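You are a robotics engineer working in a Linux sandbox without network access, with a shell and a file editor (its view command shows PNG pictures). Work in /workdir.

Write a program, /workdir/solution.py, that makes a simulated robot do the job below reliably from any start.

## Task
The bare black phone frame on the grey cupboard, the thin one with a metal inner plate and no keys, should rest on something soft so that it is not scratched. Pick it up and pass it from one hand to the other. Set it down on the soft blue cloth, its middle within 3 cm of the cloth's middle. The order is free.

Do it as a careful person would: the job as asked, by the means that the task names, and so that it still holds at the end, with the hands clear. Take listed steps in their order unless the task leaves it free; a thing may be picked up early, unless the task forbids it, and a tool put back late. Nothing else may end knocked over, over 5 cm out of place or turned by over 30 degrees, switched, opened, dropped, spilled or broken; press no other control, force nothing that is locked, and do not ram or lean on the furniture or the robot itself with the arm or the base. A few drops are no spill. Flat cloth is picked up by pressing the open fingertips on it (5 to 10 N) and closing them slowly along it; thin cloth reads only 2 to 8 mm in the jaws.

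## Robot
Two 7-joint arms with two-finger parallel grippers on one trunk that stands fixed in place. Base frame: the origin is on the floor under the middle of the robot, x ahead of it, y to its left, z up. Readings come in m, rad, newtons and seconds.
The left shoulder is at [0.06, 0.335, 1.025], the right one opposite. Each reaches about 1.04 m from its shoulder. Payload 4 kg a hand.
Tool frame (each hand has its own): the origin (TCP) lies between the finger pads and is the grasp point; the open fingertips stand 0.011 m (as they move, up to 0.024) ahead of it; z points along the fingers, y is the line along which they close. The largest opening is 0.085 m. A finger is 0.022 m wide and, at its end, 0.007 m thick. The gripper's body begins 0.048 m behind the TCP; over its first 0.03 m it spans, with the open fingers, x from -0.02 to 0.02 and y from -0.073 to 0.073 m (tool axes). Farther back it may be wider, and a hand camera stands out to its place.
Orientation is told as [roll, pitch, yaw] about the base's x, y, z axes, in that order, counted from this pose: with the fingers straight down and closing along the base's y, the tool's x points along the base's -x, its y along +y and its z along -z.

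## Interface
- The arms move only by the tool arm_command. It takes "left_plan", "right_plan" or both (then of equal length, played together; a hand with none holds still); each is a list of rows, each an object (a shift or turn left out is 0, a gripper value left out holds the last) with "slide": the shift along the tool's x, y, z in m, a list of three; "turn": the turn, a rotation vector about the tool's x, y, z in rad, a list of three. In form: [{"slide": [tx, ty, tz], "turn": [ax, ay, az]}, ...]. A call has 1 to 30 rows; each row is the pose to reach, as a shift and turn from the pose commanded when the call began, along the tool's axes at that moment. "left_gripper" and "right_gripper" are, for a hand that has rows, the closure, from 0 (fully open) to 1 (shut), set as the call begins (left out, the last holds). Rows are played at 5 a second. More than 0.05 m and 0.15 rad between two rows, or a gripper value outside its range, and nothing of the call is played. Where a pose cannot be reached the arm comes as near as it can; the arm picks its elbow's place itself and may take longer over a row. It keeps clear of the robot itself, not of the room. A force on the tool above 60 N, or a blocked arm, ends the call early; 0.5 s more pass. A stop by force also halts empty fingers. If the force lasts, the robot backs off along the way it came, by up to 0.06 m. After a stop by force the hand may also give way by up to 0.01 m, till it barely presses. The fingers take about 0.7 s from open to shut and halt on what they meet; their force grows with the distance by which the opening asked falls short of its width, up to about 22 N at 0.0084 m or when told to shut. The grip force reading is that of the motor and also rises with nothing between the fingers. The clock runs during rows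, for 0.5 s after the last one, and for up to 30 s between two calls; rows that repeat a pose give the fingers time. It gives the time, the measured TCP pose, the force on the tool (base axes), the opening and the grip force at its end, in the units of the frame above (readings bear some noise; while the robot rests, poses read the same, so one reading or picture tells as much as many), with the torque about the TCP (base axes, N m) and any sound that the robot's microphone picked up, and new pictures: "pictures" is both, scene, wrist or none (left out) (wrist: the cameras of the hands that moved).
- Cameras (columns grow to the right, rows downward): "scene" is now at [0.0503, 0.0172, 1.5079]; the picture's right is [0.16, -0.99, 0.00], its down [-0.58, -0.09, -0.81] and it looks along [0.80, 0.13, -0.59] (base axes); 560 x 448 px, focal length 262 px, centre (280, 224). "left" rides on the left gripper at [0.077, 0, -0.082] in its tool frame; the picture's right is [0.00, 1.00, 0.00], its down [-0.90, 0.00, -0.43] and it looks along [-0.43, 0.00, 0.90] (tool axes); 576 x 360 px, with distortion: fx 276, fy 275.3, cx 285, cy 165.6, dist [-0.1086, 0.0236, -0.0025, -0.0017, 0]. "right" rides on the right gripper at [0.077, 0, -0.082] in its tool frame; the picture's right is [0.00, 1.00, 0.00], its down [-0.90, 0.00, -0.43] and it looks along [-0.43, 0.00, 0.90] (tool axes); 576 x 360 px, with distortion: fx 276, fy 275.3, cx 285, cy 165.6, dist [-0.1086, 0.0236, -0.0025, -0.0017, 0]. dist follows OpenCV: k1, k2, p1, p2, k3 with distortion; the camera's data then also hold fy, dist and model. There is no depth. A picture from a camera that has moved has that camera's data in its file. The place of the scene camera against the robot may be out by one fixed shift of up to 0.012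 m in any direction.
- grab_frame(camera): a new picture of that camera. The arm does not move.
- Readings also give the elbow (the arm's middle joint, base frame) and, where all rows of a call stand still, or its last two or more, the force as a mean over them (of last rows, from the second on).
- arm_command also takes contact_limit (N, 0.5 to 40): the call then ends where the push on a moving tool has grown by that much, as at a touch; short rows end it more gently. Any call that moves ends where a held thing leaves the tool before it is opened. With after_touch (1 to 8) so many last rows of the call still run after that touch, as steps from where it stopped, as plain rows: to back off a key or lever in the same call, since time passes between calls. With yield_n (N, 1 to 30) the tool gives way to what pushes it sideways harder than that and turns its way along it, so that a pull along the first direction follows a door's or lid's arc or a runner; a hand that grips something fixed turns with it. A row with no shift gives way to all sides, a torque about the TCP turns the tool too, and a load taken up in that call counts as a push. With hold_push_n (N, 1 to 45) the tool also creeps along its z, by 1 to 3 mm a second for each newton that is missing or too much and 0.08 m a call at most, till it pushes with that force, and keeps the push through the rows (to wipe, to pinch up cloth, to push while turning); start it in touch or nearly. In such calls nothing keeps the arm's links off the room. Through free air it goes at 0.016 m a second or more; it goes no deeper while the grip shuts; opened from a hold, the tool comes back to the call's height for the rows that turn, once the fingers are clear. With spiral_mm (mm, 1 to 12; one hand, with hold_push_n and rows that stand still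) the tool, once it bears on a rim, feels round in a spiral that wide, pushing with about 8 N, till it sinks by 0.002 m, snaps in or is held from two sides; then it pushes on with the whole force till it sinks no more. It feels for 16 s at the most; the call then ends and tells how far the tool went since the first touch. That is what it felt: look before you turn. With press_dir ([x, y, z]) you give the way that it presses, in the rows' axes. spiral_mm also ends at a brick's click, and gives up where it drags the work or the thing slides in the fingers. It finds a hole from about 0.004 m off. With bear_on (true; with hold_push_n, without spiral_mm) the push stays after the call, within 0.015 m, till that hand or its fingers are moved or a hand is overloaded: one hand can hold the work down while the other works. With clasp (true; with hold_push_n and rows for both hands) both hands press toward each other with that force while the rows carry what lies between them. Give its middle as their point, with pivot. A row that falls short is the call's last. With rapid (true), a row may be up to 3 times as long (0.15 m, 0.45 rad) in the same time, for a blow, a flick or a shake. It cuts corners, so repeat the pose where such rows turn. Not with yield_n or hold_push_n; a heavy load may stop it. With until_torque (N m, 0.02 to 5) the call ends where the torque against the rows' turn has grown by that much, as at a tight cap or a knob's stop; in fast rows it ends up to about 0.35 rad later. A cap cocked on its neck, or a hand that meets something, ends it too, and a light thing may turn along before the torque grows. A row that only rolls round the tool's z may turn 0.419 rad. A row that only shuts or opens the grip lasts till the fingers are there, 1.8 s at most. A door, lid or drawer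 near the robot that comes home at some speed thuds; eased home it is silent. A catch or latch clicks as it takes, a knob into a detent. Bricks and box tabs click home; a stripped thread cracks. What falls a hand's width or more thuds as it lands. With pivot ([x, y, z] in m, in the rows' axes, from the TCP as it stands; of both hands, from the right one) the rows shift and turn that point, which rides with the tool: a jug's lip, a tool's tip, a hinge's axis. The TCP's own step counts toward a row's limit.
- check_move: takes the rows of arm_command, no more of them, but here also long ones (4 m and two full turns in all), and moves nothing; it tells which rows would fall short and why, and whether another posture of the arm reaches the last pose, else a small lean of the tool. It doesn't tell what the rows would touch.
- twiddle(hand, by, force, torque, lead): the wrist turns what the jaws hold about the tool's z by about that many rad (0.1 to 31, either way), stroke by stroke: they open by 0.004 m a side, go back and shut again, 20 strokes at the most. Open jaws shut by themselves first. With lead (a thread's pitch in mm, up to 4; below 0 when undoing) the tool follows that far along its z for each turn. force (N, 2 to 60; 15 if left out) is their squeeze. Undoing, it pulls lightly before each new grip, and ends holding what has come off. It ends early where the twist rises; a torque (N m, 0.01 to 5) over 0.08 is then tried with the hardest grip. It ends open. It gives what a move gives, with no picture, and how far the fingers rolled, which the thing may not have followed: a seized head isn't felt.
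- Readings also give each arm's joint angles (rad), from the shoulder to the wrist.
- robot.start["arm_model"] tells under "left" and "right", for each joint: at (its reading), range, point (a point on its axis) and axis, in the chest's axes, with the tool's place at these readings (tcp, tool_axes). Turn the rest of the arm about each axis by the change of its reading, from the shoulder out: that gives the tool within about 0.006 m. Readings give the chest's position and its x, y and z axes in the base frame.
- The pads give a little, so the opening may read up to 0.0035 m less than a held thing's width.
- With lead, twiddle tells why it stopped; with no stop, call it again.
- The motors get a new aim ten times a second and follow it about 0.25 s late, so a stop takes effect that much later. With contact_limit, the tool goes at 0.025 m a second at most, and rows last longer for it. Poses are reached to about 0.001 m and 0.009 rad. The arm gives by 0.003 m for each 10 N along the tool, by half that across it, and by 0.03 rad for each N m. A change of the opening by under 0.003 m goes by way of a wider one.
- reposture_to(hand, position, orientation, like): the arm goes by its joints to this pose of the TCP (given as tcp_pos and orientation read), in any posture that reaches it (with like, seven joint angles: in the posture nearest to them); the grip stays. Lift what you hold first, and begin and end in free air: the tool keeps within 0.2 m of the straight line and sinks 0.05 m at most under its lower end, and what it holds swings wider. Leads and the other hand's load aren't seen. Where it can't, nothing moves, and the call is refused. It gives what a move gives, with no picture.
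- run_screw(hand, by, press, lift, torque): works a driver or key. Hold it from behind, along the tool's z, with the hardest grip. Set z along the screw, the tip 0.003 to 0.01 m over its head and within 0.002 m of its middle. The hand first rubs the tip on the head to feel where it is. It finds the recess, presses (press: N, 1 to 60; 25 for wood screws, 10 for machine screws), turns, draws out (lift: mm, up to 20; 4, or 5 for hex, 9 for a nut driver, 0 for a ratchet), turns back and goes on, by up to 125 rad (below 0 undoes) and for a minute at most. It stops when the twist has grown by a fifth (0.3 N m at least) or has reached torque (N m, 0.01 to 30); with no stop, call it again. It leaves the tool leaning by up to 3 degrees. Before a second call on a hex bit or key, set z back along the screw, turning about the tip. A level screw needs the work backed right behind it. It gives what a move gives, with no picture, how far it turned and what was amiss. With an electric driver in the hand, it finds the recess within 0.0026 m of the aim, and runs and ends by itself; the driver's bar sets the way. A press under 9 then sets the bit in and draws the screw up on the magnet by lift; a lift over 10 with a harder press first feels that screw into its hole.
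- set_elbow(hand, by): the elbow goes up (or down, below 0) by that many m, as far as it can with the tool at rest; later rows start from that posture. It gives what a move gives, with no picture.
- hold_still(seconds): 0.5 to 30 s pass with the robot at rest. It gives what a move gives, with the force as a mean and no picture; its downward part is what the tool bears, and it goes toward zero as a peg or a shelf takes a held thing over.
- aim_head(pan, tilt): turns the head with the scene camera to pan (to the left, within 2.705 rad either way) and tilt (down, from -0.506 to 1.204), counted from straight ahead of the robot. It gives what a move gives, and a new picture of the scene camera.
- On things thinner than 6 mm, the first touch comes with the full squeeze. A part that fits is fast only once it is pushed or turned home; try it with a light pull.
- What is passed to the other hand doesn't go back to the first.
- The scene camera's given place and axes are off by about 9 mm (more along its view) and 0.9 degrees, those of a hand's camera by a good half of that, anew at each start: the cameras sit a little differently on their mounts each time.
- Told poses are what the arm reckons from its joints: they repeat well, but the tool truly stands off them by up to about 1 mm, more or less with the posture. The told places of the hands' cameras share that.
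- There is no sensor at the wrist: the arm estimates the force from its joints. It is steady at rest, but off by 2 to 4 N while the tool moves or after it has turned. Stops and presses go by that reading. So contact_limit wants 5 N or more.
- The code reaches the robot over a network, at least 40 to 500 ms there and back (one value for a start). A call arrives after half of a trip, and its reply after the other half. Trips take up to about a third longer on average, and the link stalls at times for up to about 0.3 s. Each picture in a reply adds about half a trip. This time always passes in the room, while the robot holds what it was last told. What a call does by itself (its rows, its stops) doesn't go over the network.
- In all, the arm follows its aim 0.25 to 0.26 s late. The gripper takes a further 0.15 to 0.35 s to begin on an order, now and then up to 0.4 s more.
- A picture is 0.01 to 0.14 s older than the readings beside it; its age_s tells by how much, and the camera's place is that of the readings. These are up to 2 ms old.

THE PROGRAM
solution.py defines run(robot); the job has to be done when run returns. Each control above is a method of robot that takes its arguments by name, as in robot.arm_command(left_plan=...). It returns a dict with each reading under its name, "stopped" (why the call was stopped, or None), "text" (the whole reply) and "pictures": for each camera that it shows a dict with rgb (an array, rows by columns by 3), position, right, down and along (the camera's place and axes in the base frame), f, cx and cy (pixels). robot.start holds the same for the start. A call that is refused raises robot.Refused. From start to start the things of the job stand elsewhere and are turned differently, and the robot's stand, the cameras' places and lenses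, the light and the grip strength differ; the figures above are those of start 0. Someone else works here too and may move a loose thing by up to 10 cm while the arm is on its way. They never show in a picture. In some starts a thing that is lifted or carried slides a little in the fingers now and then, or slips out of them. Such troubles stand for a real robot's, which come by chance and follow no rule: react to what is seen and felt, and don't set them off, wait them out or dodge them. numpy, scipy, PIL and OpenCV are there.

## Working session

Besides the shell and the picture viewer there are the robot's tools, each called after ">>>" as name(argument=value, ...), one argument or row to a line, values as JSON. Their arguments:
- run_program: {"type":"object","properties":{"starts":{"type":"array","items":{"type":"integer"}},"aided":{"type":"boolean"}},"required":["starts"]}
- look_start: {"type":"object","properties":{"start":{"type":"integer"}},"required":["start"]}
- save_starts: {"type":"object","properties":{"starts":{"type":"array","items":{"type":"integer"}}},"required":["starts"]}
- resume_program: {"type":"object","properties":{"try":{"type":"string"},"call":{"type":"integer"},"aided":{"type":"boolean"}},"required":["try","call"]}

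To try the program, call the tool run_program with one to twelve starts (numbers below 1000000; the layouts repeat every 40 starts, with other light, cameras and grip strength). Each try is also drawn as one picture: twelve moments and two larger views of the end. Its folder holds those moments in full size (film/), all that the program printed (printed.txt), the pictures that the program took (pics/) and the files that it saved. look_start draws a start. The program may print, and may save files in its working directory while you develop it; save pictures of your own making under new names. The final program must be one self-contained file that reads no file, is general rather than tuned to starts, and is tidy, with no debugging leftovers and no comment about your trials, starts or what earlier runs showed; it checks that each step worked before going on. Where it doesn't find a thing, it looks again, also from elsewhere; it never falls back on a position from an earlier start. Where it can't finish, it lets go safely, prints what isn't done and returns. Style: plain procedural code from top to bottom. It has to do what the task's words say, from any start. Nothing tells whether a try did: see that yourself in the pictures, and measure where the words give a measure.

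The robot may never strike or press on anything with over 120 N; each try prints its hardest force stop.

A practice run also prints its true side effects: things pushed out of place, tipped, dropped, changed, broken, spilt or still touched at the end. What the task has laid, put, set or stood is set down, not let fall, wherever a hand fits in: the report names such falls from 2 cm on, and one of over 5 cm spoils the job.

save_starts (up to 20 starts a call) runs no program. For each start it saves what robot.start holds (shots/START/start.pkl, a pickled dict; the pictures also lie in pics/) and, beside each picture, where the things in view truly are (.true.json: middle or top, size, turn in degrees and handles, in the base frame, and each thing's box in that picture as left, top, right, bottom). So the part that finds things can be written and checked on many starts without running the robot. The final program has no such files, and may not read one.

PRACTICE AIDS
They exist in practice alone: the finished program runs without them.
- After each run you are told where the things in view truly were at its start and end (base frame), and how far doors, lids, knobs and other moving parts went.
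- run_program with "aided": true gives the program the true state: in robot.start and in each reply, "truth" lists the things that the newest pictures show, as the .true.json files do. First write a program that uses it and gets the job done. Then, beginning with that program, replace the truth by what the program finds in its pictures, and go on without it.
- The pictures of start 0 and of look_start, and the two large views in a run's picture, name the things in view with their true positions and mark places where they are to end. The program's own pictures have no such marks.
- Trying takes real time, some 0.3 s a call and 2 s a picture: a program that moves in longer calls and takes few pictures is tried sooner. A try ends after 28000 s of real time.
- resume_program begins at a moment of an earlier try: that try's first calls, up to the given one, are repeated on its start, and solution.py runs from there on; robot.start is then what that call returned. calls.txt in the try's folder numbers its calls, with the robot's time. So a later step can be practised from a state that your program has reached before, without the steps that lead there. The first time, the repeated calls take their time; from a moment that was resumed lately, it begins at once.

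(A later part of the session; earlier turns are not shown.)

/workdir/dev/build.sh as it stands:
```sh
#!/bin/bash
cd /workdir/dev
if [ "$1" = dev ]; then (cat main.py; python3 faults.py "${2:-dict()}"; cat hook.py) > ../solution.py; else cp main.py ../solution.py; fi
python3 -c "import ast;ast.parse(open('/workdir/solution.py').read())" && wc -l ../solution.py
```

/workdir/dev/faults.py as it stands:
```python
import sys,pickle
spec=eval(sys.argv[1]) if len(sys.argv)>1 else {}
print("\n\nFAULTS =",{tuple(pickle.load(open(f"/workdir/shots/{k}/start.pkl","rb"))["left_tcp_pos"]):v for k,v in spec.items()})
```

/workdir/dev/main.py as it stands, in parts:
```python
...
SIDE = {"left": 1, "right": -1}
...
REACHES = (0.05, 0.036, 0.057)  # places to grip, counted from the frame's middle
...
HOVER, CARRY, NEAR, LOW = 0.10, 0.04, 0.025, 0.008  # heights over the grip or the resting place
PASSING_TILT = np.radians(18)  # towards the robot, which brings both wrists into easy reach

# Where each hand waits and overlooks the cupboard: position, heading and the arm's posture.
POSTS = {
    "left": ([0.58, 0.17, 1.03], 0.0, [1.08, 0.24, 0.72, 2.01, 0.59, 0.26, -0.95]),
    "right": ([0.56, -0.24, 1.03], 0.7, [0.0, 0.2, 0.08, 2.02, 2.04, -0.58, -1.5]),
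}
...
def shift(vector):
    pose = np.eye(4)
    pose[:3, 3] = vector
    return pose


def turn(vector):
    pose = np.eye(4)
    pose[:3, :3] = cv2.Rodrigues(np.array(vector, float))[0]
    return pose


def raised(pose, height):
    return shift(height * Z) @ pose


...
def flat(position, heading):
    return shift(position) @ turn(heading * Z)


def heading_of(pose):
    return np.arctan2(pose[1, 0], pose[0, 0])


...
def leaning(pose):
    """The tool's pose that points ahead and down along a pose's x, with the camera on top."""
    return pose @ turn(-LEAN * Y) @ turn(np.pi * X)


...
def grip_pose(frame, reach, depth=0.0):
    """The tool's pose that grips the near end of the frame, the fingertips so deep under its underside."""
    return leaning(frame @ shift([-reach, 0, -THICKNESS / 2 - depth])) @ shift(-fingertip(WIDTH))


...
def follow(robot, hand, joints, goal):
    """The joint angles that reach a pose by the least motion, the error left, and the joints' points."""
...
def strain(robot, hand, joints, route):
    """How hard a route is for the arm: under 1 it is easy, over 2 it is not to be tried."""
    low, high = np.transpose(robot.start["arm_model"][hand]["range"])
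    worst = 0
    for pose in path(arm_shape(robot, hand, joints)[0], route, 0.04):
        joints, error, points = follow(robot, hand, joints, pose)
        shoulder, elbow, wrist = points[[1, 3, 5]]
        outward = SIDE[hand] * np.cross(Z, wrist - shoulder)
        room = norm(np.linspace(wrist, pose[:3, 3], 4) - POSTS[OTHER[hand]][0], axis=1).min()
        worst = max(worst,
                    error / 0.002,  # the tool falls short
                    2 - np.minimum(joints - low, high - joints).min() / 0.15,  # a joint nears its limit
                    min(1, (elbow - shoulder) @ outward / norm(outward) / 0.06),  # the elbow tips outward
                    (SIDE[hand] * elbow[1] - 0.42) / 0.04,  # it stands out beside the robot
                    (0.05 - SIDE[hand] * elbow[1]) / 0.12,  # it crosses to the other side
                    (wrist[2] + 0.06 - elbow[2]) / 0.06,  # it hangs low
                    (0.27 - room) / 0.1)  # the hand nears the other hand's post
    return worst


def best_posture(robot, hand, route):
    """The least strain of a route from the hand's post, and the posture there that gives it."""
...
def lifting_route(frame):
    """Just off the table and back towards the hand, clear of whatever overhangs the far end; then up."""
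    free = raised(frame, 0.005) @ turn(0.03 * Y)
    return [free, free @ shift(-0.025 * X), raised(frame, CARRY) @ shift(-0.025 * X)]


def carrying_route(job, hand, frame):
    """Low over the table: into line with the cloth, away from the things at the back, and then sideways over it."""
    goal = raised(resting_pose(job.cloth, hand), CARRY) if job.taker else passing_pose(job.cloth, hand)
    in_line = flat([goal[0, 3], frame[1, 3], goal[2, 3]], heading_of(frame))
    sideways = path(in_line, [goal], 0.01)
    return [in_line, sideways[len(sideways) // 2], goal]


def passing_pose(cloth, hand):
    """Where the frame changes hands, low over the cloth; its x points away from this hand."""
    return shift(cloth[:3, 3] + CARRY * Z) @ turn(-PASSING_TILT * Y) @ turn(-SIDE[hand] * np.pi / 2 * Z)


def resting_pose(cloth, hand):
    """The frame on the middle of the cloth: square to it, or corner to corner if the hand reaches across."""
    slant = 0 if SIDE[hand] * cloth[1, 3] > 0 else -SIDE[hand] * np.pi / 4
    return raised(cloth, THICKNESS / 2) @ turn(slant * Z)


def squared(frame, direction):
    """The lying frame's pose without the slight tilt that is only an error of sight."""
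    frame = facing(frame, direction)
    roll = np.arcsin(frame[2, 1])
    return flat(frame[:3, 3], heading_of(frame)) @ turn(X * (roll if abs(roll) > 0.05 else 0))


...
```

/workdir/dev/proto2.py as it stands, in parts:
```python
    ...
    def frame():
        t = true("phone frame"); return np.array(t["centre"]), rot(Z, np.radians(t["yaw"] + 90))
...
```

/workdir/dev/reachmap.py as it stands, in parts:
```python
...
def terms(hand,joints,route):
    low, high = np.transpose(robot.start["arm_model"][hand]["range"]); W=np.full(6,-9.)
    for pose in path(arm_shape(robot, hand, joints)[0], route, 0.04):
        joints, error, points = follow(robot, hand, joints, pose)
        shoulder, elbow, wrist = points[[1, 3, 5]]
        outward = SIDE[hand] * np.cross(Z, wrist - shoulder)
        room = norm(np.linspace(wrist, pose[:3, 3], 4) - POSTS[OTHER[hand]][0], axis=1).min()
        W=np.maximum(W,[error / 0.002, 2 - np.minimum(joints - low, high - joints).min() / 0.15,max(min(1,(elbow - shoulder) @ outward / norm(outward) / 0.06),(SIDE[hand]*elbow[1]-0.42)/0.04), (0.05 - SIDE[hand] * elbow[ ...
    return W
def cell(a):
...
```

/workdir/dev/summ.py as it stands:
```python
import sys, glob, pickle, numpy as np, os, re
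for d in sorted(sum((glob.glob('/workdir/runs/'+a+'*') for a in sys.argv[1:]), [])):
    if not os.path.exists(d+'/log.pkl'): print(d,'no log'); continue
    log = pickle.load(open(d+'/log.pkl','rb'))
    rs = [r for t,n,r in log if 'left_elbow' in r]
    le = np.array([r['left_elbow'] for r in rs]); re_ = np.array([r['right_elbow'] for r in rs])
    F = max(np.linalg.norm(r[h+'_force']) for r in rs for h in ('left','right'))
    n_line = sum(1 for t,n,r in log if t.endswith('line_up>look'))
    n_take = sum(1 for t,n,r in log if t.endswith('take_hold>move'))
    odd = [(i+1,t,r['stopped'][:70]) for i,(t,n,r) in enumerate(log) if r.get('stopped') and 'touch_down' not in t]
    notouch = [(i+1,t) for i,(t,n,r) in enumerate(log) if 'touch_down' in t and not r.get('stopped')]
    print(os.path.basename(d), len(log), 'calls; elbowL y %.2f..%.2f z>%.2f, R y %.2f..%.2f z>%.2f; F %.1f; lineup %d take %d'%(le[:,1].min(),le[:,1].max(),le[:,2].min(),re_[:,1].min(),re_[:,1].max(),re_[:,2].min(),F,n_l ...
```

View /workdir/runs/014_start28/film.png

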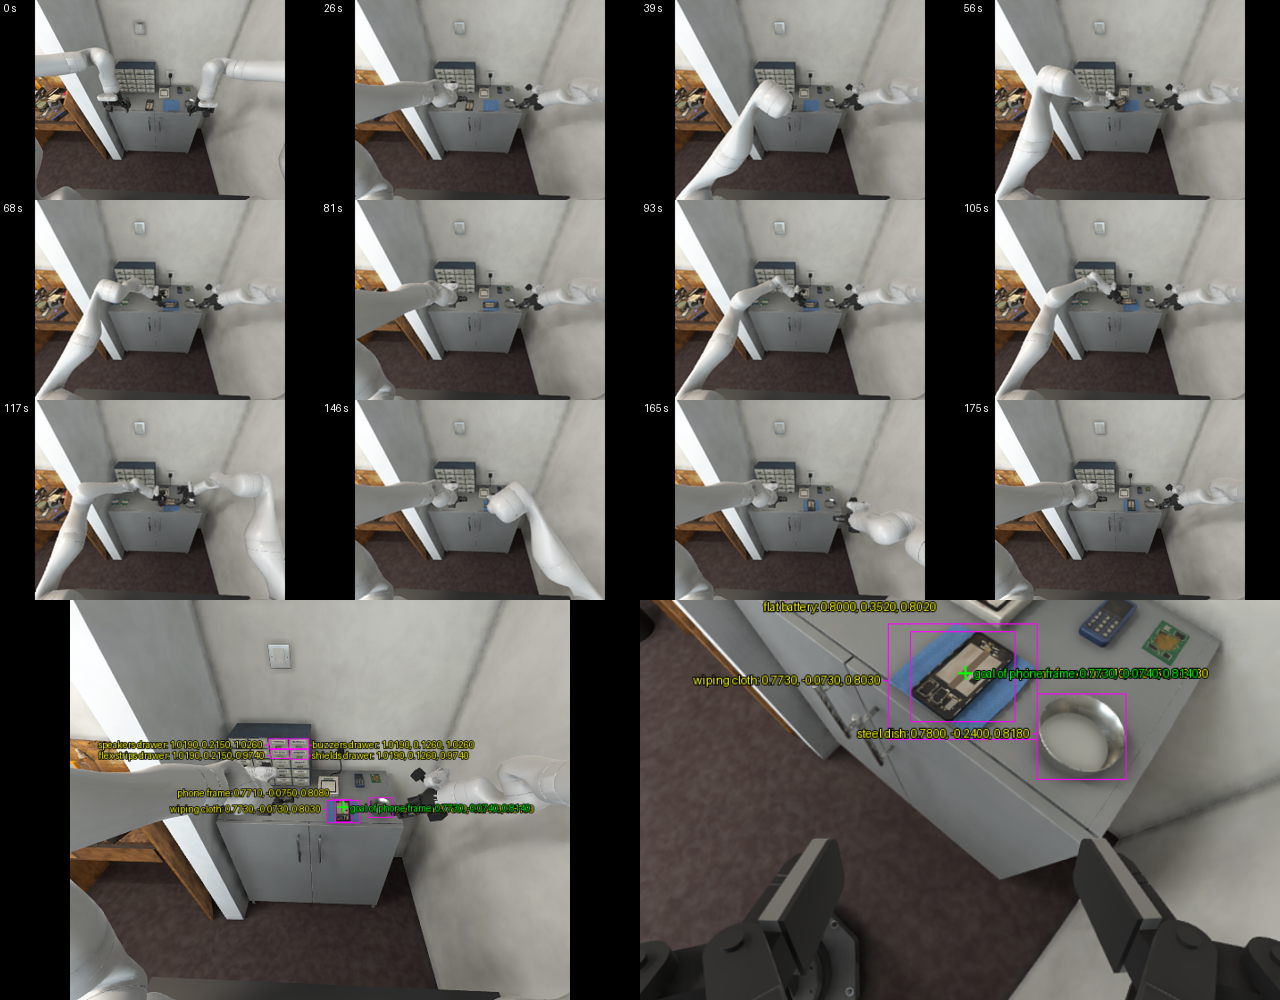

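```bash
cd /workdir/dev && cat > r4.py <<'EOF'
import os; os.environ['OMP_NUM_THREADS']='1'; os.environ['OPENBLAS_NUM_THREADS']='1'
from reachmap import *
import r3
def go(a):
    cx,cy,sh=a
    def pp(cloth, hand): return shift(cloth[:3, 3] + CARRY * Z - sh*X) @ turn(-PASSING_TILT * Y) @ turn(-SIDE[hand] * np.pi / 2 * Z)
    main.passing_pose=pp
    cloth=flat([cx,cy,0.805],0); out='%.3f %.3f sh %.2f |'%a
    for taker in ('right','left'):
        passing, resting = pp(cloth, taker), resting_pose(cloth, taker)
        route = [passing @ shift(0.06 * Z), passing, raised(resting, CARRY), resting, raised(resting, HOVER)]
        route=[grip_pose(pose, REACHES[0]) for pose in route]
        c,j=best_posture(robot, taker, route); out+=' %s takes %.1f%s'%(taker,c,'ejoilr'[terms(taker,j,route).argmax()])
    out+=' | pick '+' '.join(r3.cell((cx,cy,cx+dx,cy+dy,0,None,'a')) for dx,dy in ((0,0.15),(0.08,0.3)))
    out+=' | dropped '+' '.join(r3.cell((cx,cy,cx-sh,cy,h,None,'a')) for h in (-84,-90,-96))
    out+=' | after '+' '.join(r3.cell((cx,cy,cx-sh,cy,h,'right','a')) for h in (90,95))
    return out
if __name__=='__main__':
    with Pool(2) as p:
        for o in p.map(go,[(cx,cy,sh) for cx in (0.674,0.724,0.774) for cy in (-0.073,-0.123,-0.173) for sh in (0,0.02)]): print(o)
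EOF
time python3 r4.py
```

```text
0.674 -0.073 sh 0.00 | right takes 0.2r left takes 0.4o | pick  0.2l+i  0.0l+e | dropped  0.5r-o  0.5r-o  0.5r-o | after  0.7r+o  0.7r+o
0.674 -0.073 sh 0.02 | right takes 0.2r left takes 0.3r | pick  0.2l+i  0.1l+j | dropped  0.6r-o  0.6r-o  0.5r-o | after  0.7r+o  0.7r+o
0.674 -0.123 sh 0.00 | right takes 0.7o left takes 0.7r | pick  0.3l+i  0.1l+r | dropped  0.4r-o  0.4r-o  0.4r-o | after  0.6r+o  0.6r+o
0.674 -0.123 sh 0.02 | right takes 0.7o left takes 0.7r | pick  0.3l+i  0.1l+r | dropped  0.5r-o  0.5r-o  0.4r-o | after  0.5r+o  0.6r+o
0.674 -0.173 sh 0.00 | right takes 0.6o left takes 1.1r | pick  0.5l+r  0.4l+r | dropped  0.3r-o  0.3r-o  0.3r-o | after  0.4r+o  0.5r+o
0.674 -0.173 sh 0.02 | right takes 0.5o left takes 1.1r | pick  0.5l+r  0.4l+r | dropped  0.4r-o  0.3r-o  0.3r-o | after  0.4r+o  0.5r+o
0.724 -0.073 sh 0.00 | right takes 0.2r left takes 0.4o | pick  0.0l+i  0.0l+e | dropped  0.4r-o  0.4r-o  0.4r-o | after  0.6r+o  0.7r+o
0.724 -0.073 sh 0.02 | right takes 0.2r left takes 0.7o | pick  0.0l+e  0.0l+e | dropped  0.4r-o  0.4r-o  0.4r-o | after  0.6r+o  0.7r+o
0.724 -0.123 sh 0.00 | right takes 0.1o left takes 0.5r | pick  0.2l+i  0.0l+e | dropped  0.3r-o  0.3r-o  0.3r-o | after  0.6r+o  0.6r+o
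0.724 -0.123 sh 0.02 | right takes 0.7o left takes 0.5r | pick  0.2l+i  0.0l+e | dropped  0.4r-o  0.3r-o  0.3r-o | after  0.6r+o  0.6r+o
0.724 -0.173 sh 0.00 | right takes 0.6o left takes 0.9r | pick  0.5l+r  0.1l+r | dropped  0.3r-l  0.2r-o  0.2r-o | after  0.5r+o  0.5r+o
0.724 -0.173 sh 0.02 | right takes 0.6o left takes 0.9r | pick  0.5l+r  0.2l+r | dropped  0.3r-o  0.3r-o  0.2r-o | after  0.4r+o  0.5r+o
0.774 -0.073 sh 0.00 | right takes 0.3r left takes 0.3o | pick  0.0l+e  0.5l+o | dropped  1.0l+o  0.8r-l  0.2r-o | after  0.8r+l  6.5r+e
0.774 -0.073 sh 0.02 | right takes 0.3r left takes 0.6o | pick  0.0l+e  0.1l+o | dropped  1.0l+o  0.3r-o  0.3r-o | after  0.7r+o 13.4r+j
0.774 -0.123 sh 0.00 | right takes 0.1o left takes 0.3o | pick  0.2l+o  0.4l+o | dropped  1.1l+l  0.9r-l  0.2r-o | after  0.9r+l  7.9r+e
0.774 -0.123 sh 0.02 | right takes 0.7o left takes 0.6o | pick  0.0l+e  0.0l+e | dropped  1.0l+o  0.2r-o  0.2r-o | after  0.6r+o 13.8r+j
0.774 -0.173 sh 0.00 | right takes 0.6o left takes 0.7r | pick  0.7l+o  0.5l+o | dropped  1.6l+l  1.3r-l  0.1r-e | after  1.3r+l 14.1r+j
0.774 -0.173 sh 0.02 | right takes 0.6o left takes 0.7r | pick  0.5l+r  0.0l+e | dropped  1.0l+l  0.4r-l  0.2r-o | after  0.5r+o  6.7r+e
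real	1m4.913s
user	2m2.065s
sys	0m0.089s
```

```bash
cd /workdir/dev && python3 - <<'EOF'
s=open('main.py').read()
def rep(a,b):
    global s
    assert s.count(a)==1,(a,s.count(a))
    s=s.replace(a,b)
rep('''PASSING_TILT = np.radians(18)  # towards the robot, which brings both wrists into easy reach
''','''PASSING_SHIFT, PASSING_TILT = 0.02, np.radians(18)  # towards the robot, to bring both wrists into easy reach
''')
rep('''    return shift(cloth[:3, 3] + CARRY * Z) @ turn(-PASSING_TILT * Y) @ turn(-SIDE[hand] * np.pi / 2 * Z)''',
'''    place = cloth[:3, 3] + CARRY * Z - PASSING_SHIFT * X
    return shift(place) @ turn(-PASSING_TILT * Y) @ turn(-SIDE[hand] * np.pi / 2 * Z)''')
rep("in_line = flat([goal[0, 3], frame[1, 3], goal[2, 3]], heading_of(frame))","in_line = flat([job.cloth[0, 3], frame[1, 3], goal[2, 3]], heading_of(frame))")
open('main.py','w').write(s)
EOF
./build.sh dev '{25:[("pass_over>take_hold>set_fingers",1,0)], 13:[("pass_over>carry>move",1,0)], 16:[("pass_over>take_hold>move",3,0)], 31:[("lay_down>carry>move",1,0.3)]}'
```

```text
743 ../solution.py
```

>>> run_program(
  starts=[25,13,16,31,30],
  aided=true,
)

```text
start 25: the program ran to its end; ended at 182 s after 111 calls; force stops 0; side effects: none; picture: runs/015_start25/film.png
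truly, at the start (base frame, m): phone frame middle [0.845, -0.011, 0.803], turned -90.0 degrees; wiping cloth middle [0.774, -0.173, 0.803], its own corners [[0.7, -0.104, 0.805], [0.706, -0.241, 0.803], [0.843, -0.24, 0.803], [0.837, -0.102, 0.803]], 100% lying open; flat battery middle [0.8, 0.157, 0.802], turned -94.0 degrees; new battery middle [0.8, 0.247, 0.802], turned -84.0 degrees; steel dish middle [0.78, -0.34, 0.818], turned -90.0 degrees
truly, at the end (base frame, m): phone frame middle [0.774, -0.172, 0.808], turned 90.0 degrees; wiping cloth middle [0.773, -0.172, 0.803], its own corners [[0.699, -0.104, 0.805], [0.706, -0.241, 0.803], [0.843, -0.24, 0.803], [0.836, -0.102, 0.803]], 100% lying open; flat battery middle [0.8, 0.157, 0.802], turned -94.0 degrees; steel dish middle [0.78, -0.34, 0.818], turned -90.0 degrees; new battery middle [0.8, 0.247, 0.802], turned -84.0 degrees; sim trays drawer middle [1.019, 0.204, 1.026], slid to 0.0 (shut 0.0, open 0.113); speakers drawer middle [1.019, 0.115, 1.026], slid to -0.0 (shut 0.0, open 0.113); ports drawer middle [1.019, 0.204, 0.974], slid to 0.0 (shut 0.0, open 0.113); flex strips drawer middle [1.019, 0.115, 0.974], slid to 0.0 (shut 0.0, open 0.113)
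truly, parts that move: sim trays drawer slides from 0 (shut) to 113 (open) mm: 0 at the start, 0 to 0 on the way, 0 at the end; speakers drawer slides from 0 (shut) to 113 (open) mm: -0 at the start, -0 to -0 on the way, -0 at the end; ports drawer slides from 0 (shut) to 113 (open) mm: 0 at the start, 0 to 0 on the way, 0 at the end; flex strips drawer slides from 0 (shut) to 113 (open) mm: 0 at the start, 0 to 0 on the way, 0 at the end; sockets drawer slides from 0 (shut) to 113 (open) mm: -0 at the start, -0 to -0 on the way, -0 at the end; picks drawer slides from 0 (shut) to 113 (open) mm: 0 at the start, 0 to 0 on the way, 0 at the end; shields drawer slides from 0 (shut) to 113 (open) mm: -0 at the start, -0 to -0 on the way, -0 at the end; odds drawer slides from 0 (shut) to 113 (open) mm: -0 at the start, -0 to -0 on the way, -0 at the end
FAULT ('pass_over>take_hold>set_fingers', 1, 0)
Setback: the second hand got no hold of the frame
Done: the frame changed hands and lies 0.7 cm from the cloth's middle.

start 13: the program ran to its end; ended at 125 s after 56 calls; force stops 0; side effects: none; picture: runs/015_start13/film.png
truly, at the start (base frame, m): phone frame middle [0.769, 0.038, 0.803], turned -90.0 degrees; wiping cloth middle [0.774, -0.173, 0.803], its own corners [[0.7, -0.104, 0.805], [0.706, -0.241, 0.803], [0.843, -0.24, 0.803], [0.837, -0.102, 0.803]], 100% lying open; steel dish middle [0.78, -0.34, 0.818], turned -90.0 degrees
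truly, at the end (base frame, m): phone frame middle [0.756, -0.17, 0.808], turned -177.0 degrees; wiping cloth middle [0.774, -0.173, 0.803], its own corners [[0.7, -0.104, 0.805], [0.706, -0.241, 0.803], [0.843, -0.24, 0.803], [0.837, -0.102, 0.803]], 100% lying open; steel dish middle [0.78, -0.34, 0.818], turned -90.0 degrees; flat battery middle [0.856, 0.21, 0.802], turned -94.0 degrees; new battery middle [0.856, 0.3, 0.802], turned -84.0 degrees; sim trays drawer middle [1.019, 0.204, 1.026], slid to 0.0 (shut 0.0, open 0.113); speakers drawer middle [1.019, 0.115, 1.026], slid to -0.0 (shut 0.0, open 0.113); ports drawer middle [1.019, 0.204, 0.974], slid to 0.0 (shut 0.0, open 0.113); flex strips drawer middle [1.019, 0.115, 0.974], slid to 0.0 (shut 0.0, open 0.113)
truly, parts that move: sim trays drawer slides from 0 (shut) to 113 (open) mm: 0 at the start, 0 to 0 on the way, 0 at the end; speakers drawer slides from 0 (shut) to 113 (open) mm: -0 at the start, -0 to -0 on the way, -0 at the end; ports drawer slides from 0 (shut) to 113 (open) mm: 0 at the start, 0 to 0 on the way, 0 at the end; flex strips drawer slides from 0 (shut) to 113 (open) mm: 0 at the start, 0 to 0 on the way, 0 at the end; sockets drawer slides from 0 (shut) to 113 (open) mm: -0 at the start, -0 to -0 on the way, -0 at the end; picks drawer slides from 0 (shut) to 113 (open) mm: 0 at the start, 0 to 0 on the way, 0 at the end; shields drawer slides from 0 (shut) to 113 (open) mm: -0 at the start, -0 to -0 on the way, -0 at the end; antennas drawer slides from 0 (shut) to 113 (open) mm: -0 at the start, -0 to -0 on the way, -0 at the end
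FAULT ('pass_over>carry>move', 1, 0)
Setback: injected drop
Setback: the frame lies out of reach
Setback: the frame lies out of reach
Setback: the frame lies out of reach
Setback: the frame lies out of reach
Setback: the frame lies out of reach
Setback: the frame lies out of reach
Setback: the frame lies out of reach
Setback: the frame lies out of reach
Setback: the frame lies out of reach
Not done: the frame has not been passed from one hand to the other.
Not done: the frame is not known to have been set down on the middle of the cloth.

start 16: the program ran to its end; ended at 255 s after 121 calls; force stops 0; side effects: none; picture: runs/015_start16/film.png
truly, at the start (base frame, m): phone frame middle [0.672, -0.024, 0.803], turned -90.0 degrees; wiping cloth middle [0.674, -0.173, 0.803], its own corners [[0.6, -0.104, 0.805], [0.606, -0.241, 0.803], [0.743, -0.24, 0.803], [0.737, -0.102, 0.803]], 100% lying open; flat battery middle [0.7, 0.173, 0.802], turned -94.0 degrees; new battery middle [0.7, 0.263, 0.802], turned -84.0 degrees; steel dish middle [0.68, -0.34, 0.818], turned -90.0 degrees; speakers drawer middle [0.919, 0.115, 1.026], slid to -0.0 (shut 0.0, open 0.113); flex strips drawer middle [0.919, 0.115, 0.974], slid to 0.0 (shut 0.0, open 0.113); sim trays drawer middle [0.919, 0.204, 1.026], slid to 0.0 (shut 0.0, open 0.113); ports drawer middle [0.919, 0.204, 0.974], slid to 0.0 (shut 0.0, open 0.113); antennas drawer middle [0.919, 0.115, 0.922], slid to -0.0 (shut 0.0, open 0.113); mics drawer middle [0.919, 0.204, 0.922], slid to 0.0 (shut 0.0, open 0.113); buzzers drawer middle [0.919, 0.026, 1.026], slid to 0.0 (shut 0.0, open 0.113); shields drawer middle [0.919, 0.026, 0.974], slid to -0.0 (shut 0.0, open 0.113); lenses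 drawer middle [0.919, 0.115, 0.87], slid to -0.0 (shut 0.0, open 0.113); fuses drawer middle [0.919, 0.204, 0.87], slid to 0.0 (shut 0.0, open 0.113); sockets drawer middle [0.919, 0.026, 0.922], slid to -0.0 (shut 0.0, open 0.113)
truly, at the end (base frame, m): phone frame middle [0.657, -0.17, 0.808], turned -178.0 degrees; wiping cloth middle [0.674, -0.173, 0.803], its own corners [[0.6, -0.104, 0.805], [0.606, -0.241, 0.803], [0.743, -0.24, 0.803], [0.737, -0.102, 0.803]], 100% lying open; flat battery middle [0.7, 0.173, 0.802], turned -94.0 degrees; steel dish middle [0.68, -0.34, 0.818], turned -90.0 degrees; new battery middle [0.7, 0.263, 0.802], turned -84.0 degrees; sim trays drawer middle [0.919, 0.204, 1.026], slid to 0.0 (shut 0.0, open 0.113); speakers drawer middle [0.919, 0.115, 1.026], slid to -0.0 (shut 0.0, open 0.113); ports drawer middle [0.919, 0.204, 0.974], slid to 0.0 (shut 0.0, open 0.113); flex strips drawer middle [0.919, 0.115, 0.974], slid to 0.0 (shut 0.0, open 0.113); mics drawer middle [0.919, 0.204, 0.922], slid to 0.0 (shut 0.0, open 0.113); antennas drawer middle [0.919, 0.115, 0.922], slid to -0.0 (shut 0.0, open 0.113); screws drawer middle [0.919, 0.293, 1.026], slid to 0.0 (shut 0.0, open 0.113); antenna board middle [0.915, 0.101, 0.914], turned -15.0 degrees; cameras drawer middle [0.919, 0.293, 0.974], slid to -0.0 (shut 0.0, open 0.113); buzzers drawer middle [0.919, 0.026, 1.026], slid to 0.0 (shut 0.0, open 0.113); shields drawer middle [0.919, 0.026, 0.974], slid to -0.0 (shut 0.0, open 0.113)
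truly, parts that move: speakers drawer slides from 0 (shut) to 113 (open) mm: -0 at the start, -0 to -0 on the way, -0 at the end; flex strips drawer slides from 0 (shut) to 113 (open) mm: 0 at the start, 0 to 0 on the way, 0 at the end; sim trays drawer slides from 0 (shut) to 113 (open) mm: 0 at the start, 0 to 0 on the way, 0 at the end; ports drawer slides from 0 (shut) to 113 (open) mm: 0 at the start, 0 to 0 on the way, 0 at the end; antennas drawer slides from 0 (shut) to 113 (open) mm: -0 at the start, -0 to -0 on the way, -0 at the end; mics drawer slides from 0 (shut) to 113 (open) mm: 0 at the start, 0 to 0 on the way, 0 at the end; buzzers drawer slides from 0 (shut) to 113 (open) mm: 0 at the start, 0 to 0 on the way, 0 at the end; shields drawer slides from 0 (shut) to 113 (open) mm: -0 at the start, -0 to -0 on the way, -0 at the end
FAULT ('pass_over>take_hold>move', 3, 0)
Setback: the frame is not in the left hand
Setback: stopped in row 17 (left hand): the arm was blocked; the commanded pose is now the measured one
Setback: stopped in row 17 (left hand): the arm was blocked (upper arm on something outside); the commanded pose is now the measured one
Setback: stopped in row 17 (left hand): the arm was blocked (upper arm on something outside); the commanded pose is now the measured one
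Setback: stopped in row 17 (left hand): the arm was blocked; the commanded pose is now the measured one
Setback: stopped in row 17 (left hand): the arm was blocked; the commanded pose is now the measured one
Setback: stopped in row 17 (left hand): the arm was blocked; the commanded pose is now the measured one
Setback: stopped in row 17 (left hand): the arm was blocked; the commanded pose is now the measured one
Setback: stopped in row 17 (left hand): the arm was blocked (upper arm on something outside); the commanded pose is now the measured one
Setback: stopped in row 17 (left hand): the arm was blocked; the commanded pose is now the measured one
Not done: the frame has not been passed from one hand to the other.
Not done: the frame is not known to have been set down on the middle of the cloth.

start 31: the program ran to its end; ended at 143 s after 90 calls; force stops 0; side effects: none; picture: runs/015_start31/film.png
truly, at the start (base frame, m): phone frame middle [0.671, 0.136, 0.803], turned -90.0 degrees; wiping cloth middle [0.674, -0.173, 0.803], its own corners [[0.6, -0.104, 0.805], [0.606, -0.241, 0.803], [0.743, -0.24, 0.803], [0.737, -0.102, 0.803]], 100% lying open; flat battery middle [0.732, 0.21, 0.802], turned -94.0 degrees; new battery middle [0.732, 0.3, 0.802], turned -84.0 degrees; steel dish middle [0.68, -0.34, 0.818], turned -90.0 degrees; ports drawer middle [0.919, 0.204, 0.974], slid to 0.0 (shut 0.0, open 0.113); sim trays drawer middle [0.919, 0.204, 1.026], slid to 0.0 (shut 0.0, open 0.113); cameras drawer middle [0.919, 0.293, 0.974], slid to -0.0 (shut 0.0, open 0.113); mics drawer middle [0.919, 0.204, 0.922], slid to 0.0 (shut 0.0, open 0.113); screws drawer middle [0.919, 0.293, 1.026], slid to 0.0 (shut 0.0, open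 0.113); keys drawer middle [0.919, 0.293, 0.922], slid to 0.0 (shut 0.0, open 0.113); battery charger middle [0.84, -0.11, 0.813], turned -90.0 degrees; flex strips drawer middle [0.919, 0.115, 0.974], slid to 0.0 (shut 0.0, open 0.113); fuses drawer middle [0.919, 0.204, 0.87], slid to 0.0 (shut 0.0, open 0.113); speakers drawer middle [0.919, 0.115, 1.026], slid to -0.0 (shut 0.0, open 0.113); antennas drawer middle [0.919, 0.115, 0.922], slid to -0.0 (shut 0.0, open 0.113)
truly, at the end (base frame, m): phone frame middle [0.674, -0.174, 0.808], turned 90.0 degrees; wiping cloth middle [0.674, -0.173, 0.803], its own corners [[0.6, -0.105, 0.805], [0.606, -0.242, 0.803], [0.744, -0.24, 0.803], [0.737, -0.102, 0.803]], 100% lying open; steel dish middle [0.68, -0.34, 0.818], turned -90.0 degrees; flat battery middle [0.732, 0.21, 0.802], turned -94.0 degrees; new battery middle [0.732, 0.3, 0.802], turned -84.0 degrees; sim trays drawer middle [0.919, 0.204, 1.026], slid to 0.0 (shut 0.0, open 0.113); speakers drawer middle [0.919, 0.115, 1.026], slid to -0.0 (shut 0.0, open 0.113); ports drawer middle [0.919, 0.204, 0.974], slid to 0.0 (shut 0.0, open 0.113); flex strips drawer middle [0.919, 0.115, 0.974], slid to 0.0 (shut 0.0, open 0.113); mics drawer middle [0.919, 0.204, 0.922], slid to 0.0 (shut 0.0, open 0.113); antennas drawer middle [0.919, 0.115, 0.922], slid to -0.0 (shut 0.0, open 0.113); screws drawer middle [0.919, 0.293, 1.026], slid to 0.0 (shut 0.0, open 0.113); antenna board middle [0.915, 0.101, 0.914], turned -15.0 degrees; cameras drawer middle [0.919, 0.293, 0.974], slid to -0.0 (shut 0.0, open 0.113); buzzers drawer middle [0.919, 0.026, 1.026], slid to 0.0 (shut 0.0, open 0.113); shields drawer middle [0.919, 0.026, 0.974], slid to -0.0 (shut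 0.0, open 0.113)
truly, parts that move: ports drawer slides from 0 (shut) to 113 (open) mm: 0 at the start, 0 to 0 on the way, 0 at the end; sim trays drawer slides from 0 (shut) to 113 (open) mm: 0 at the start, 0 to 0 on the way, 0 at the end; cameras drawer slides from 0 (shut) to 113 (open) mm: -0 at the start, -0 to -0 on the way, -0 at the end; mics drawer slides from 0 (shut) to 113 (open) mm: 0 at the start, 0 to 0 on the way, 0 at the end; screws drawer slides from 0 (shut) to 113 (open) mm: 0 at the start, 0 to 0 on the way, 0 at the end; keys drawer slides from 0 (shut) to 113 (open) mm: 0 at the start, 0 to 0 on the way, 0 at the end; flex strips drawer slides from 0 (shut) to 113 (open) mm: 0 at the start, 0 to 0 on the way, 0 at the end; fuses drawer slides from 0 (shut) to 113 (open) mm: 0 at the start, 0 to 0 on the way, 0 at the end
FAULT ('lay_down>carry>move', 1, 0.3)
Setback: injected drop
Done: the frame changed hands and lies 0.5 cm from the cloth's middle.

start 30: the program ran to its end; ended at 95 s after 60 calls; force stops 0; side effects: none; picture: runs/015_start30/film.png
truly, at the start (base frame, m): phone frame middle [0.875, -0.012, 0.803], turned -90.0 degrees; wiping cloth middle [0.774, -0.173, 0.803], its own corners [[0.7, -0.104, 0.805], [0.706, -0.241, 0.803], [0.843, -0.24, 0.803], [0.837, -0.102, 0.803]], 100% lying open; flat battery middle [0.753, 0.21, 0.802], turned -94.0 degrees; new battery middle [0.753, 0.3, 0.802], turned -84.0 degrees; steel dish middle [0.78, -0.34, 0.818], turned -90.0 degrees
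truly, at the end (base frame, m): phone frame middle [0.776, -0.173, 0.808], turned 90.0 degrees; wiping cloth middle [0.773, -0.173, 0.803], its own corners [[0.7, -0.104, 0.805], [0.706, -0.242, 0.803], [0.843, -0.239, 0.803], [0.837, -0.102, 0.803]], 100% lying open; flat battery middle [0.753, 0.21, 0.802], turned -94.0 degrees; new battery middle [0.753, 0.3, 0.802], turned -84.0 degrees; steel dish middle [0.78, -0.34, 0.818], turned -90.0 degrees; sim trays drawer middle [1.019, 0.204, 1.026], slid to 0.0 (shut 0.0, open 0.113); speakers drawer middle [1.019, 0.115, 1.026], slid to -0.0 (shut 0.0, open 0.113); ports drawer middle [1.019, 0.204, 0.974], slid to 0.0 (shut 0.0, open 0.113); flex strips drawer middle [1.019, 0.115, 0.974], slid to 0.0 (shut 0.0, open 0.113)
truly, parts that move: speakers drawer slides from 0 (shut) to 113 (open) mm: -0 at the start, -0 to -0 on the way, -0 at the end; flex strips drawer slides from 0 (shut) to 113 (open) mm: 0 at the start, 0 to 0 on the way, 0 at the end; sockets drawer slides from 0 (shut) to 113 (open) mm: -0 at the start, -0 to -0 on the way, -0 at the end; picks drawer slides from 0 (shut) to 113 (open) mm: 0 at the start, 0 to 0 on the way, 0 at the end; shields drawer slides from 0 (shut) to 113 (open) mm: -0 at the start, -0 to -0 on the way, -0 at the end; odds drawer slides from 0 (shut) to 113 (open) mm: -0 at the start, -0 to -0 on the way, -0 at the end; buzzers drawer slides from 0 (shut) to 113 (open) mm: 0 at the start, 0 to 0 on the way, 0 at the end; antennas drawer slides from 0 (shut) to 113 (open) mm: -0 at the start, -0 to -0 on the way, -0 at the end
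Done: the frame changed hands and lies 0.4 cm from the cloth's middle.
```

```bash
cd /workdir/dev && python3 summ.py 015 | cut -c1-260
```

```text
015_start13 55 calls; elbowL y 0.05..0.35 z>1.21, R y -0.47..-0.34 z>1.37; F 5.1; lineup 3 take 0 [(31, 'pass_over>carry>move', 'injected drop')] 
015_start16 119 calls; elbowL y 0.00..0.40 z>1.20, R y -0.51..-0.34 z>1.29; F 6.2; lineup 3 take 3 [(49, 'pick_up>line_up>move', 'stopped in row 17 (left hand): the arm was blocked; the commanded pose'), (57, 'pick_up>line_up>move', 'stopped in row 17 (left ha
015_start25 109 calls; elbowL y 0.08..0.36 z>1.09, R y -0.43..-0.15 z>1.23; F 5.4; lineup 9 take 6  
015_start30 60 calls; elbowL y 0.04..0.36 z>1.19, R y -0.46..-0.14 z>1.23; F 6.0; lineup 3 take 3  
015_start31 88 calls; elbowL y 0.04..0.37 z>1.25, R y -0.42..-0.10 z>1.29; F 4.5; lineup 6 take 3 [(45, 'lay_down>carry>move', 'injected drop')] 
```

```bash
cd /workdir/runs && grep -n -B8 -A5 -m1 "stopped in row 17" 015_start16/notes.txt | cut -c1-175; echo; grep "line_up>move.*row 17" 015_start16/notes.txt | cut -c1-125 | head -4; echo; tail -n 4 015_start13/notes.txt | cut -c1-150; ls 015_start16/film; head -c 300 ../solution.py; grep -c . ../dev/main.py
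```

```text
59-43 let_go_safely>withdraw>set_fingers right t 86.8 [0.6495, -0.2252, 0.9243] w 0.0853 F [0.2, 0.2, 0.2] el [0.34, -0.4, 1.33] 
60-44 let_go_safely>withdraw>move right t 89.7 [0.5605, -0.2392, 1.0307] w 0.0853 F [0.7, 0.2, 0.0] el [0.14, -0.34, 1.44] 
61-45 locate_cloth>views_from_posts>look right PIC ([0.657, -0.17, 0.808], -178.0, 0, [0.805, 0.811])
62-      -> find_cloth  ([0.673, -0.171, 0.8045], [0.0, 0.0, 0.0])
63-46 locate_frame>views_from_posts>look left PIC ([0.657, -0.17, 0.808], -178.0, 0, [0.805, 0.811])
64-      -> find_lying_frame  ([0.6573, -0.159, 0.8051], [2.2, 0.9, 91.0])
65-47 take_posture left t 97.8 [0.5799, 0.1704, 1.03] w 0.0847 F [0.2, -0.3, 0.1] el [0.12, 0.24, 1.43] 
66-48 take_posture>move left t 98.7 [0.58, 0.1694, 1.0299] w 0.0847 F [0.4, 0.7, 0.1] el [0.12, 0.24, 1.43] 
67:49 pick_up>line_up>move left t 103.8 [0.6369, -0.0811, 0.9319] w 0.0853 F [0.2, -2.5, -2.2] el [0.43, 0.39, 1.21] stopped in row 17 (left hand): the arm was blocked; the co
68-50 let_go_safely>withdraw>move left t 104.8 [0.6369, -0.0811, 0.9318] w 0.0847 F [-1.2, -3.4, -1.6] el [0.43, 0.39, 1.21] 
69-51 let_go_safely>withdraw>set_fingers left t 105.8 [0.6369, -0.0811, 0.9319] w 0.0847 F [-1.2, -2.9, -1.7] el [0.43, 0.39, 1.21] 
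70-52 let_go_safely>withdraw>take_posture left t 111.7 [0.5802, 0.1697, 1.0305] w 0.0847 F [1.4, -1.8, -1.2] el [0.12, 0.24, 1.43] 
71-53 let_go_safely>withdraw>take_posture>move left t 112.7 [0.5802, 0.17, 1.0293] w 0.0847 F [0.2, -1.3, -0.6] el [0.12, 0.24, 1.43] 
72-54 locate_cloth>views_from_posts>look right PIC ([0.657, -0.17, 0.808], -178.0, 0, [0.805, 0.811])

49 pick_up>line_up>move left t 103.8 [0.6369, -0.0811, 0.9319] w 0.0853 F [0.2, -2.5, -2.2] el [0.43, 0.39, 1.21] stopped in 
57 pick_up>line_up>move left t 121.1 [0.6389, -0.08, 0.9323] w 0.0847 F [0.1, -1.5, -2.0] el [0.43, 0.39, 1.21] stopped in ro
65 pick_up>line_up>move left t 138.9 [0.6396, -0.0798, 0.9338] w 0.0853 F [0.9, -2.1, -1.4] el [0.43, 0.39, 1.21] stopped in 
73 pick_up>line_up>move left t 156.9 [0.6397, -0.082, 0.9338] w 0.0847 F [-0.2, -1.8, -1.7] el [0.43, 0.39, 1.21] stopped in 

54 locate_cloth>views_from_posts>look right PIC ([0.756, -0.17, 0.808], -177.0, 0, [0.805, 0.811])
      -> find_cloth  ([0.772, -0.1725, 0.804], [0.0, 0.0, 0.0])
55 locate_frame>views_from_posts>look left PIC ([0.756, -0.17, 0.808], -177.0, 0, [0.805, 0.811])
      -> find_lying_frame  ([0.7559, -0.1742, 0.8066], [-0.3, -0.0, -87.1])
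00_0s.png
01_33s.png
02_46s.png
03_62s.png
04_84s.png
05_98s.png
06_121s.png
07_139s.png
08_165s.png
09_200s.png
10_227s.png
11_255s.png
"""Pick up the bare phone frame, pass it to the other hand and set it down on the blue cloth.

Lengths are in metres. A pose is a 4 x 4 matrix in the base frame. The phone frame's own x runs
along it and its z points out of its open side. It is gripped across its width, one end by each
hand. The han549
```

View /workdir/runs/015_start16/film.png

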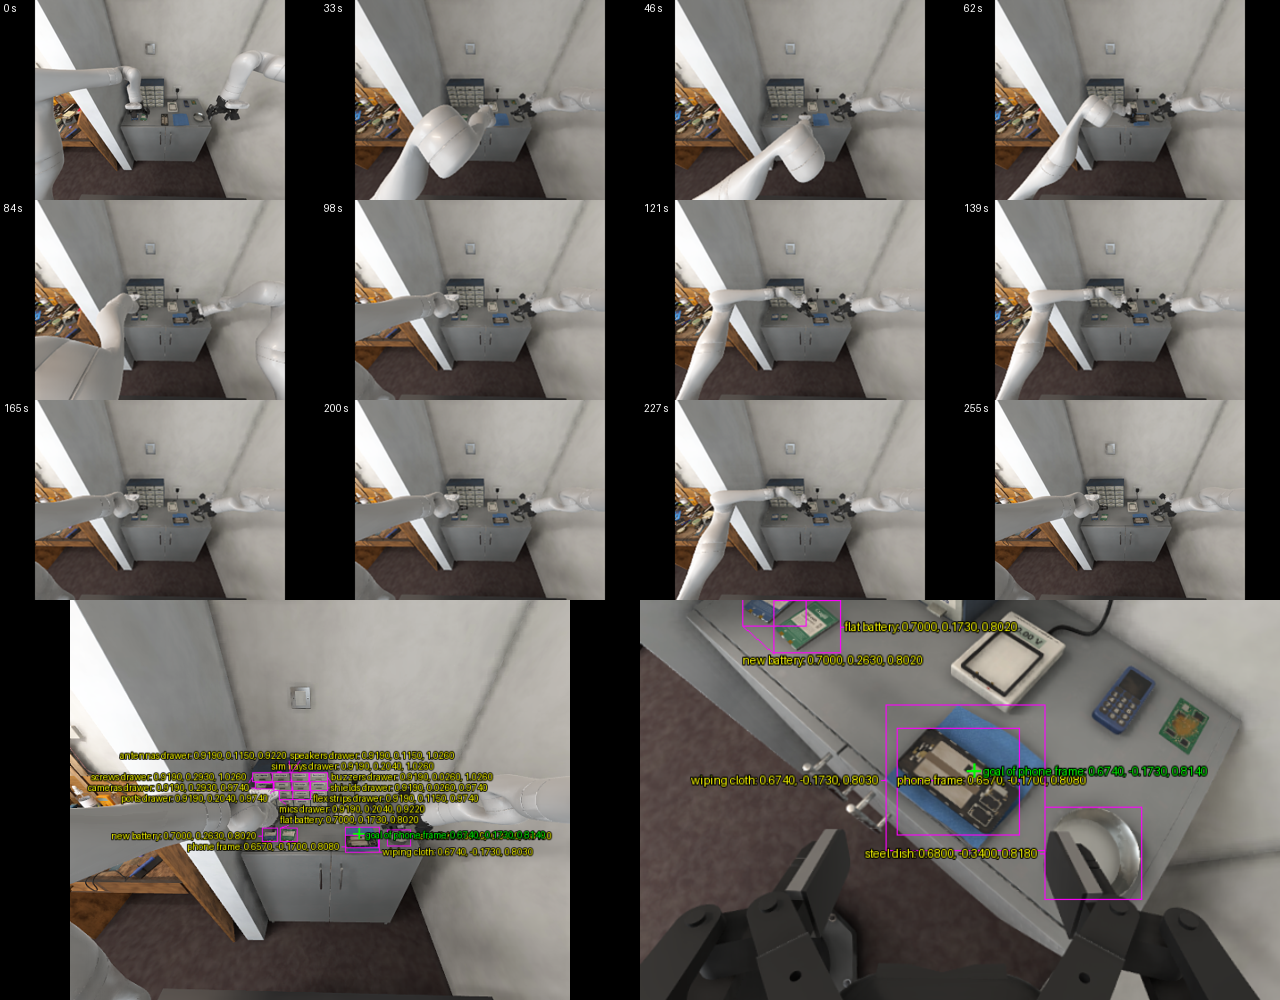

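```bash
cd /workdir/dev && python3 - <<'EOF'
s=open('main.py').read()
def rep(a,b):
    global s
    assert s.count(a)==1,(a,s.count(a))
    s=s.replace(a,b)
rep('''                    min(1, (elbow - shoulder) @ outward / norm(outward) / 0.06),  # the elbow tips outward
                    (SIDE[hand] * elbow[1] - 0.42) / 0.04,  # it stands out beside the robot
''','''                    (elbow - shoulder) @ outward / norm(outward) / 0.06,  # the elbow swings outward
''')
open('main.py','w').write(s)
r=open('reachmap.py').read()
r=r.replace("max(min(1,(elbow - shoulder) @ outward / norm(outward) / 0.06),(SIDE[hand]*elbow[1]-0.42)/0.04),","(elbow - shoulder) @ outward / norm(outward) / 0.06,")
open('reachmap.py','w').write(r)
EOF
./build.sh
cat > r5.py <<'EOF'
import os; os.environ['OMP_NUM_THREADS']='1'; os.environ['OPENBLAS_NUM_THREADS']='1'
from reachmap import *
cv2.setNumThreads(1)
def pre(var,hand,lying):
    h=heading_of(lying); P=POSTS[hand][0]
    if var=='a': return []
    if var[0]=='s':
        a=np.radians(float(var[1:]))
        return [leaning(flat(P,POSTS[hand][1])@turn(a*Y)), leaning(flat(P,h)@turn(a*Y))]
    if var[0]=='t':
        return [leaning(flat(P,h)@turn(np.radians(float(var[1:]))*Y))]
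def cell(a):
    cx,cy,x,y,h,taker,var=a
    job=SimpleNamespace(robot=robot,cloth=flat([cx,cy,0.805],0),taker=taker,reach=0.05)
    frame=flat([x,y,0.805],np.radians(h)); hand=taker or 'left'
    lying=squared(frame,frame[:3,0])
    route=[grip_pose(p,0.05) for p in [raised(lying, HOVER), lying] + lifting_route(lying) + carrying_route(job, hand, lying)]
    if var=='x':   # any posture at the hover pose
        best=(99,None); rng=np.random.default_rng(0)
        for k in range(14):
            j=np.array(POSTS[hand][2])*[rng.uniform(-0.2,1),1,rng.uniform(-0.2,1),0.7,1,1,1]+[0,0.6,0,0,rng.uniform(-2,2),rng.uniform(-1,1),rng.uniform(-1,1)]
            for _ in range(3): j,e,_p=follow(robot,hand,j,route[0])
            c=strain(robot,hand,j,route)
            if c<best[0]: best=(c,j)
            if c<0.7: break
        c,j=best
        if j is None: return ' -- '
    else:
        route=pre(var,hand,lying)+route
        c,j=best_posture(robot,hand,route)
    return '%4.1f%s'%(min(c,99),'ejoilr'[terms(hand,j,route).argmax()])
if __name__=='__main__':
    cases=[(cx,cy,cx-0.02*s,cy+(1-s)*0.2,-90*s) for cx,cy in [(0.674,-0.073),(0.724,-0.073),(0.774,-0.073),(0.674,-0.173),(0.724,-0.173),(0.774,-0.173)] for s in (0.4,0.55,0.7,0.85,1)]
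    with Pool(2) as p:
        for var in sys.argv[1:]:
            out=p.map(cell,[c+(None,var) for c in cases]); print('%-4s'%var,' | '.join(' '.join(out[i:i+5]) for i in range(0,30,5)))
EOF
time python3 r5.py a x s25 s45 t45
```

```text
684 ../solution.py
a     0.6o  0.9o  3.4o  3.3o  3.3o |  0.5o  3.3o  3.1o  3.0o  3.0o |  2.3o  2.8o  2.7o  2.6o  2.5o |  0.4r  1.1o  3.0o  2.9o  2.8o |  0.9o  2.7o  2.7o  2.6o  2.6o |  1.9o  2.4o  2.3o  2.2o  8.3e
x     0.4o  0.0e  0.5o  0.2o  0.1o |  0.0e  0.0e  0.1o  0.0e  0.7o |  0.1e  0.6o  0.1e  0.0e  0.6l |  0.4r  0.4r  0.5r  0.7r  0.8r |  0.2r  0.2r  0.3r  0.4r  0.6o |  0.7o  0.3o  0.1e  0.5o  8.3e
s25   2.8o  2.0o  1.2o  1.0o  1.0o |  2.4o  2.4o  0.8o  0.7o  0.7o |  2.0o  1.2o  0.6o  0.6o  0.6o |  2.3o  2.3o  1.5o  1.0o  1.0o |  1.9o  1.9o  0.9o  0.7o  0.6o |  1.4o  1.1o  0.6o  0.7o  8.3j
s45   2.8o  2.8o  1.6o  1.3o  1.3o |  2.4o  2.4o  1.1o  1.0o  1.0o |  2.0o  1.5o  0.8o  0.7o  0.7o |  1.8o  2.3o  1.8o  1.3o  1.2o |  2.0o  1.9o  1.2o  0.9o  0.9o |  1.5o  1.2o  0.7o  0.6o  8.4j
t45   2.8o  2.7o  1.9o  1.5o  1.6o |  2.4o  2.4o  1.3o  1.2o  1.2o |  2.0o  1.6o  0.9o  0.9o  0.9o |  1.7o  2.2o  1.9o  1.4o  1.4o |  2.1o  1.9o  1.3o  1.1o  1.1o |  1.6o  1.3o  0.8o  0.7o  8.3j
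real	0m39.109s
user	1m11.688s
sys	0m0.128s
```

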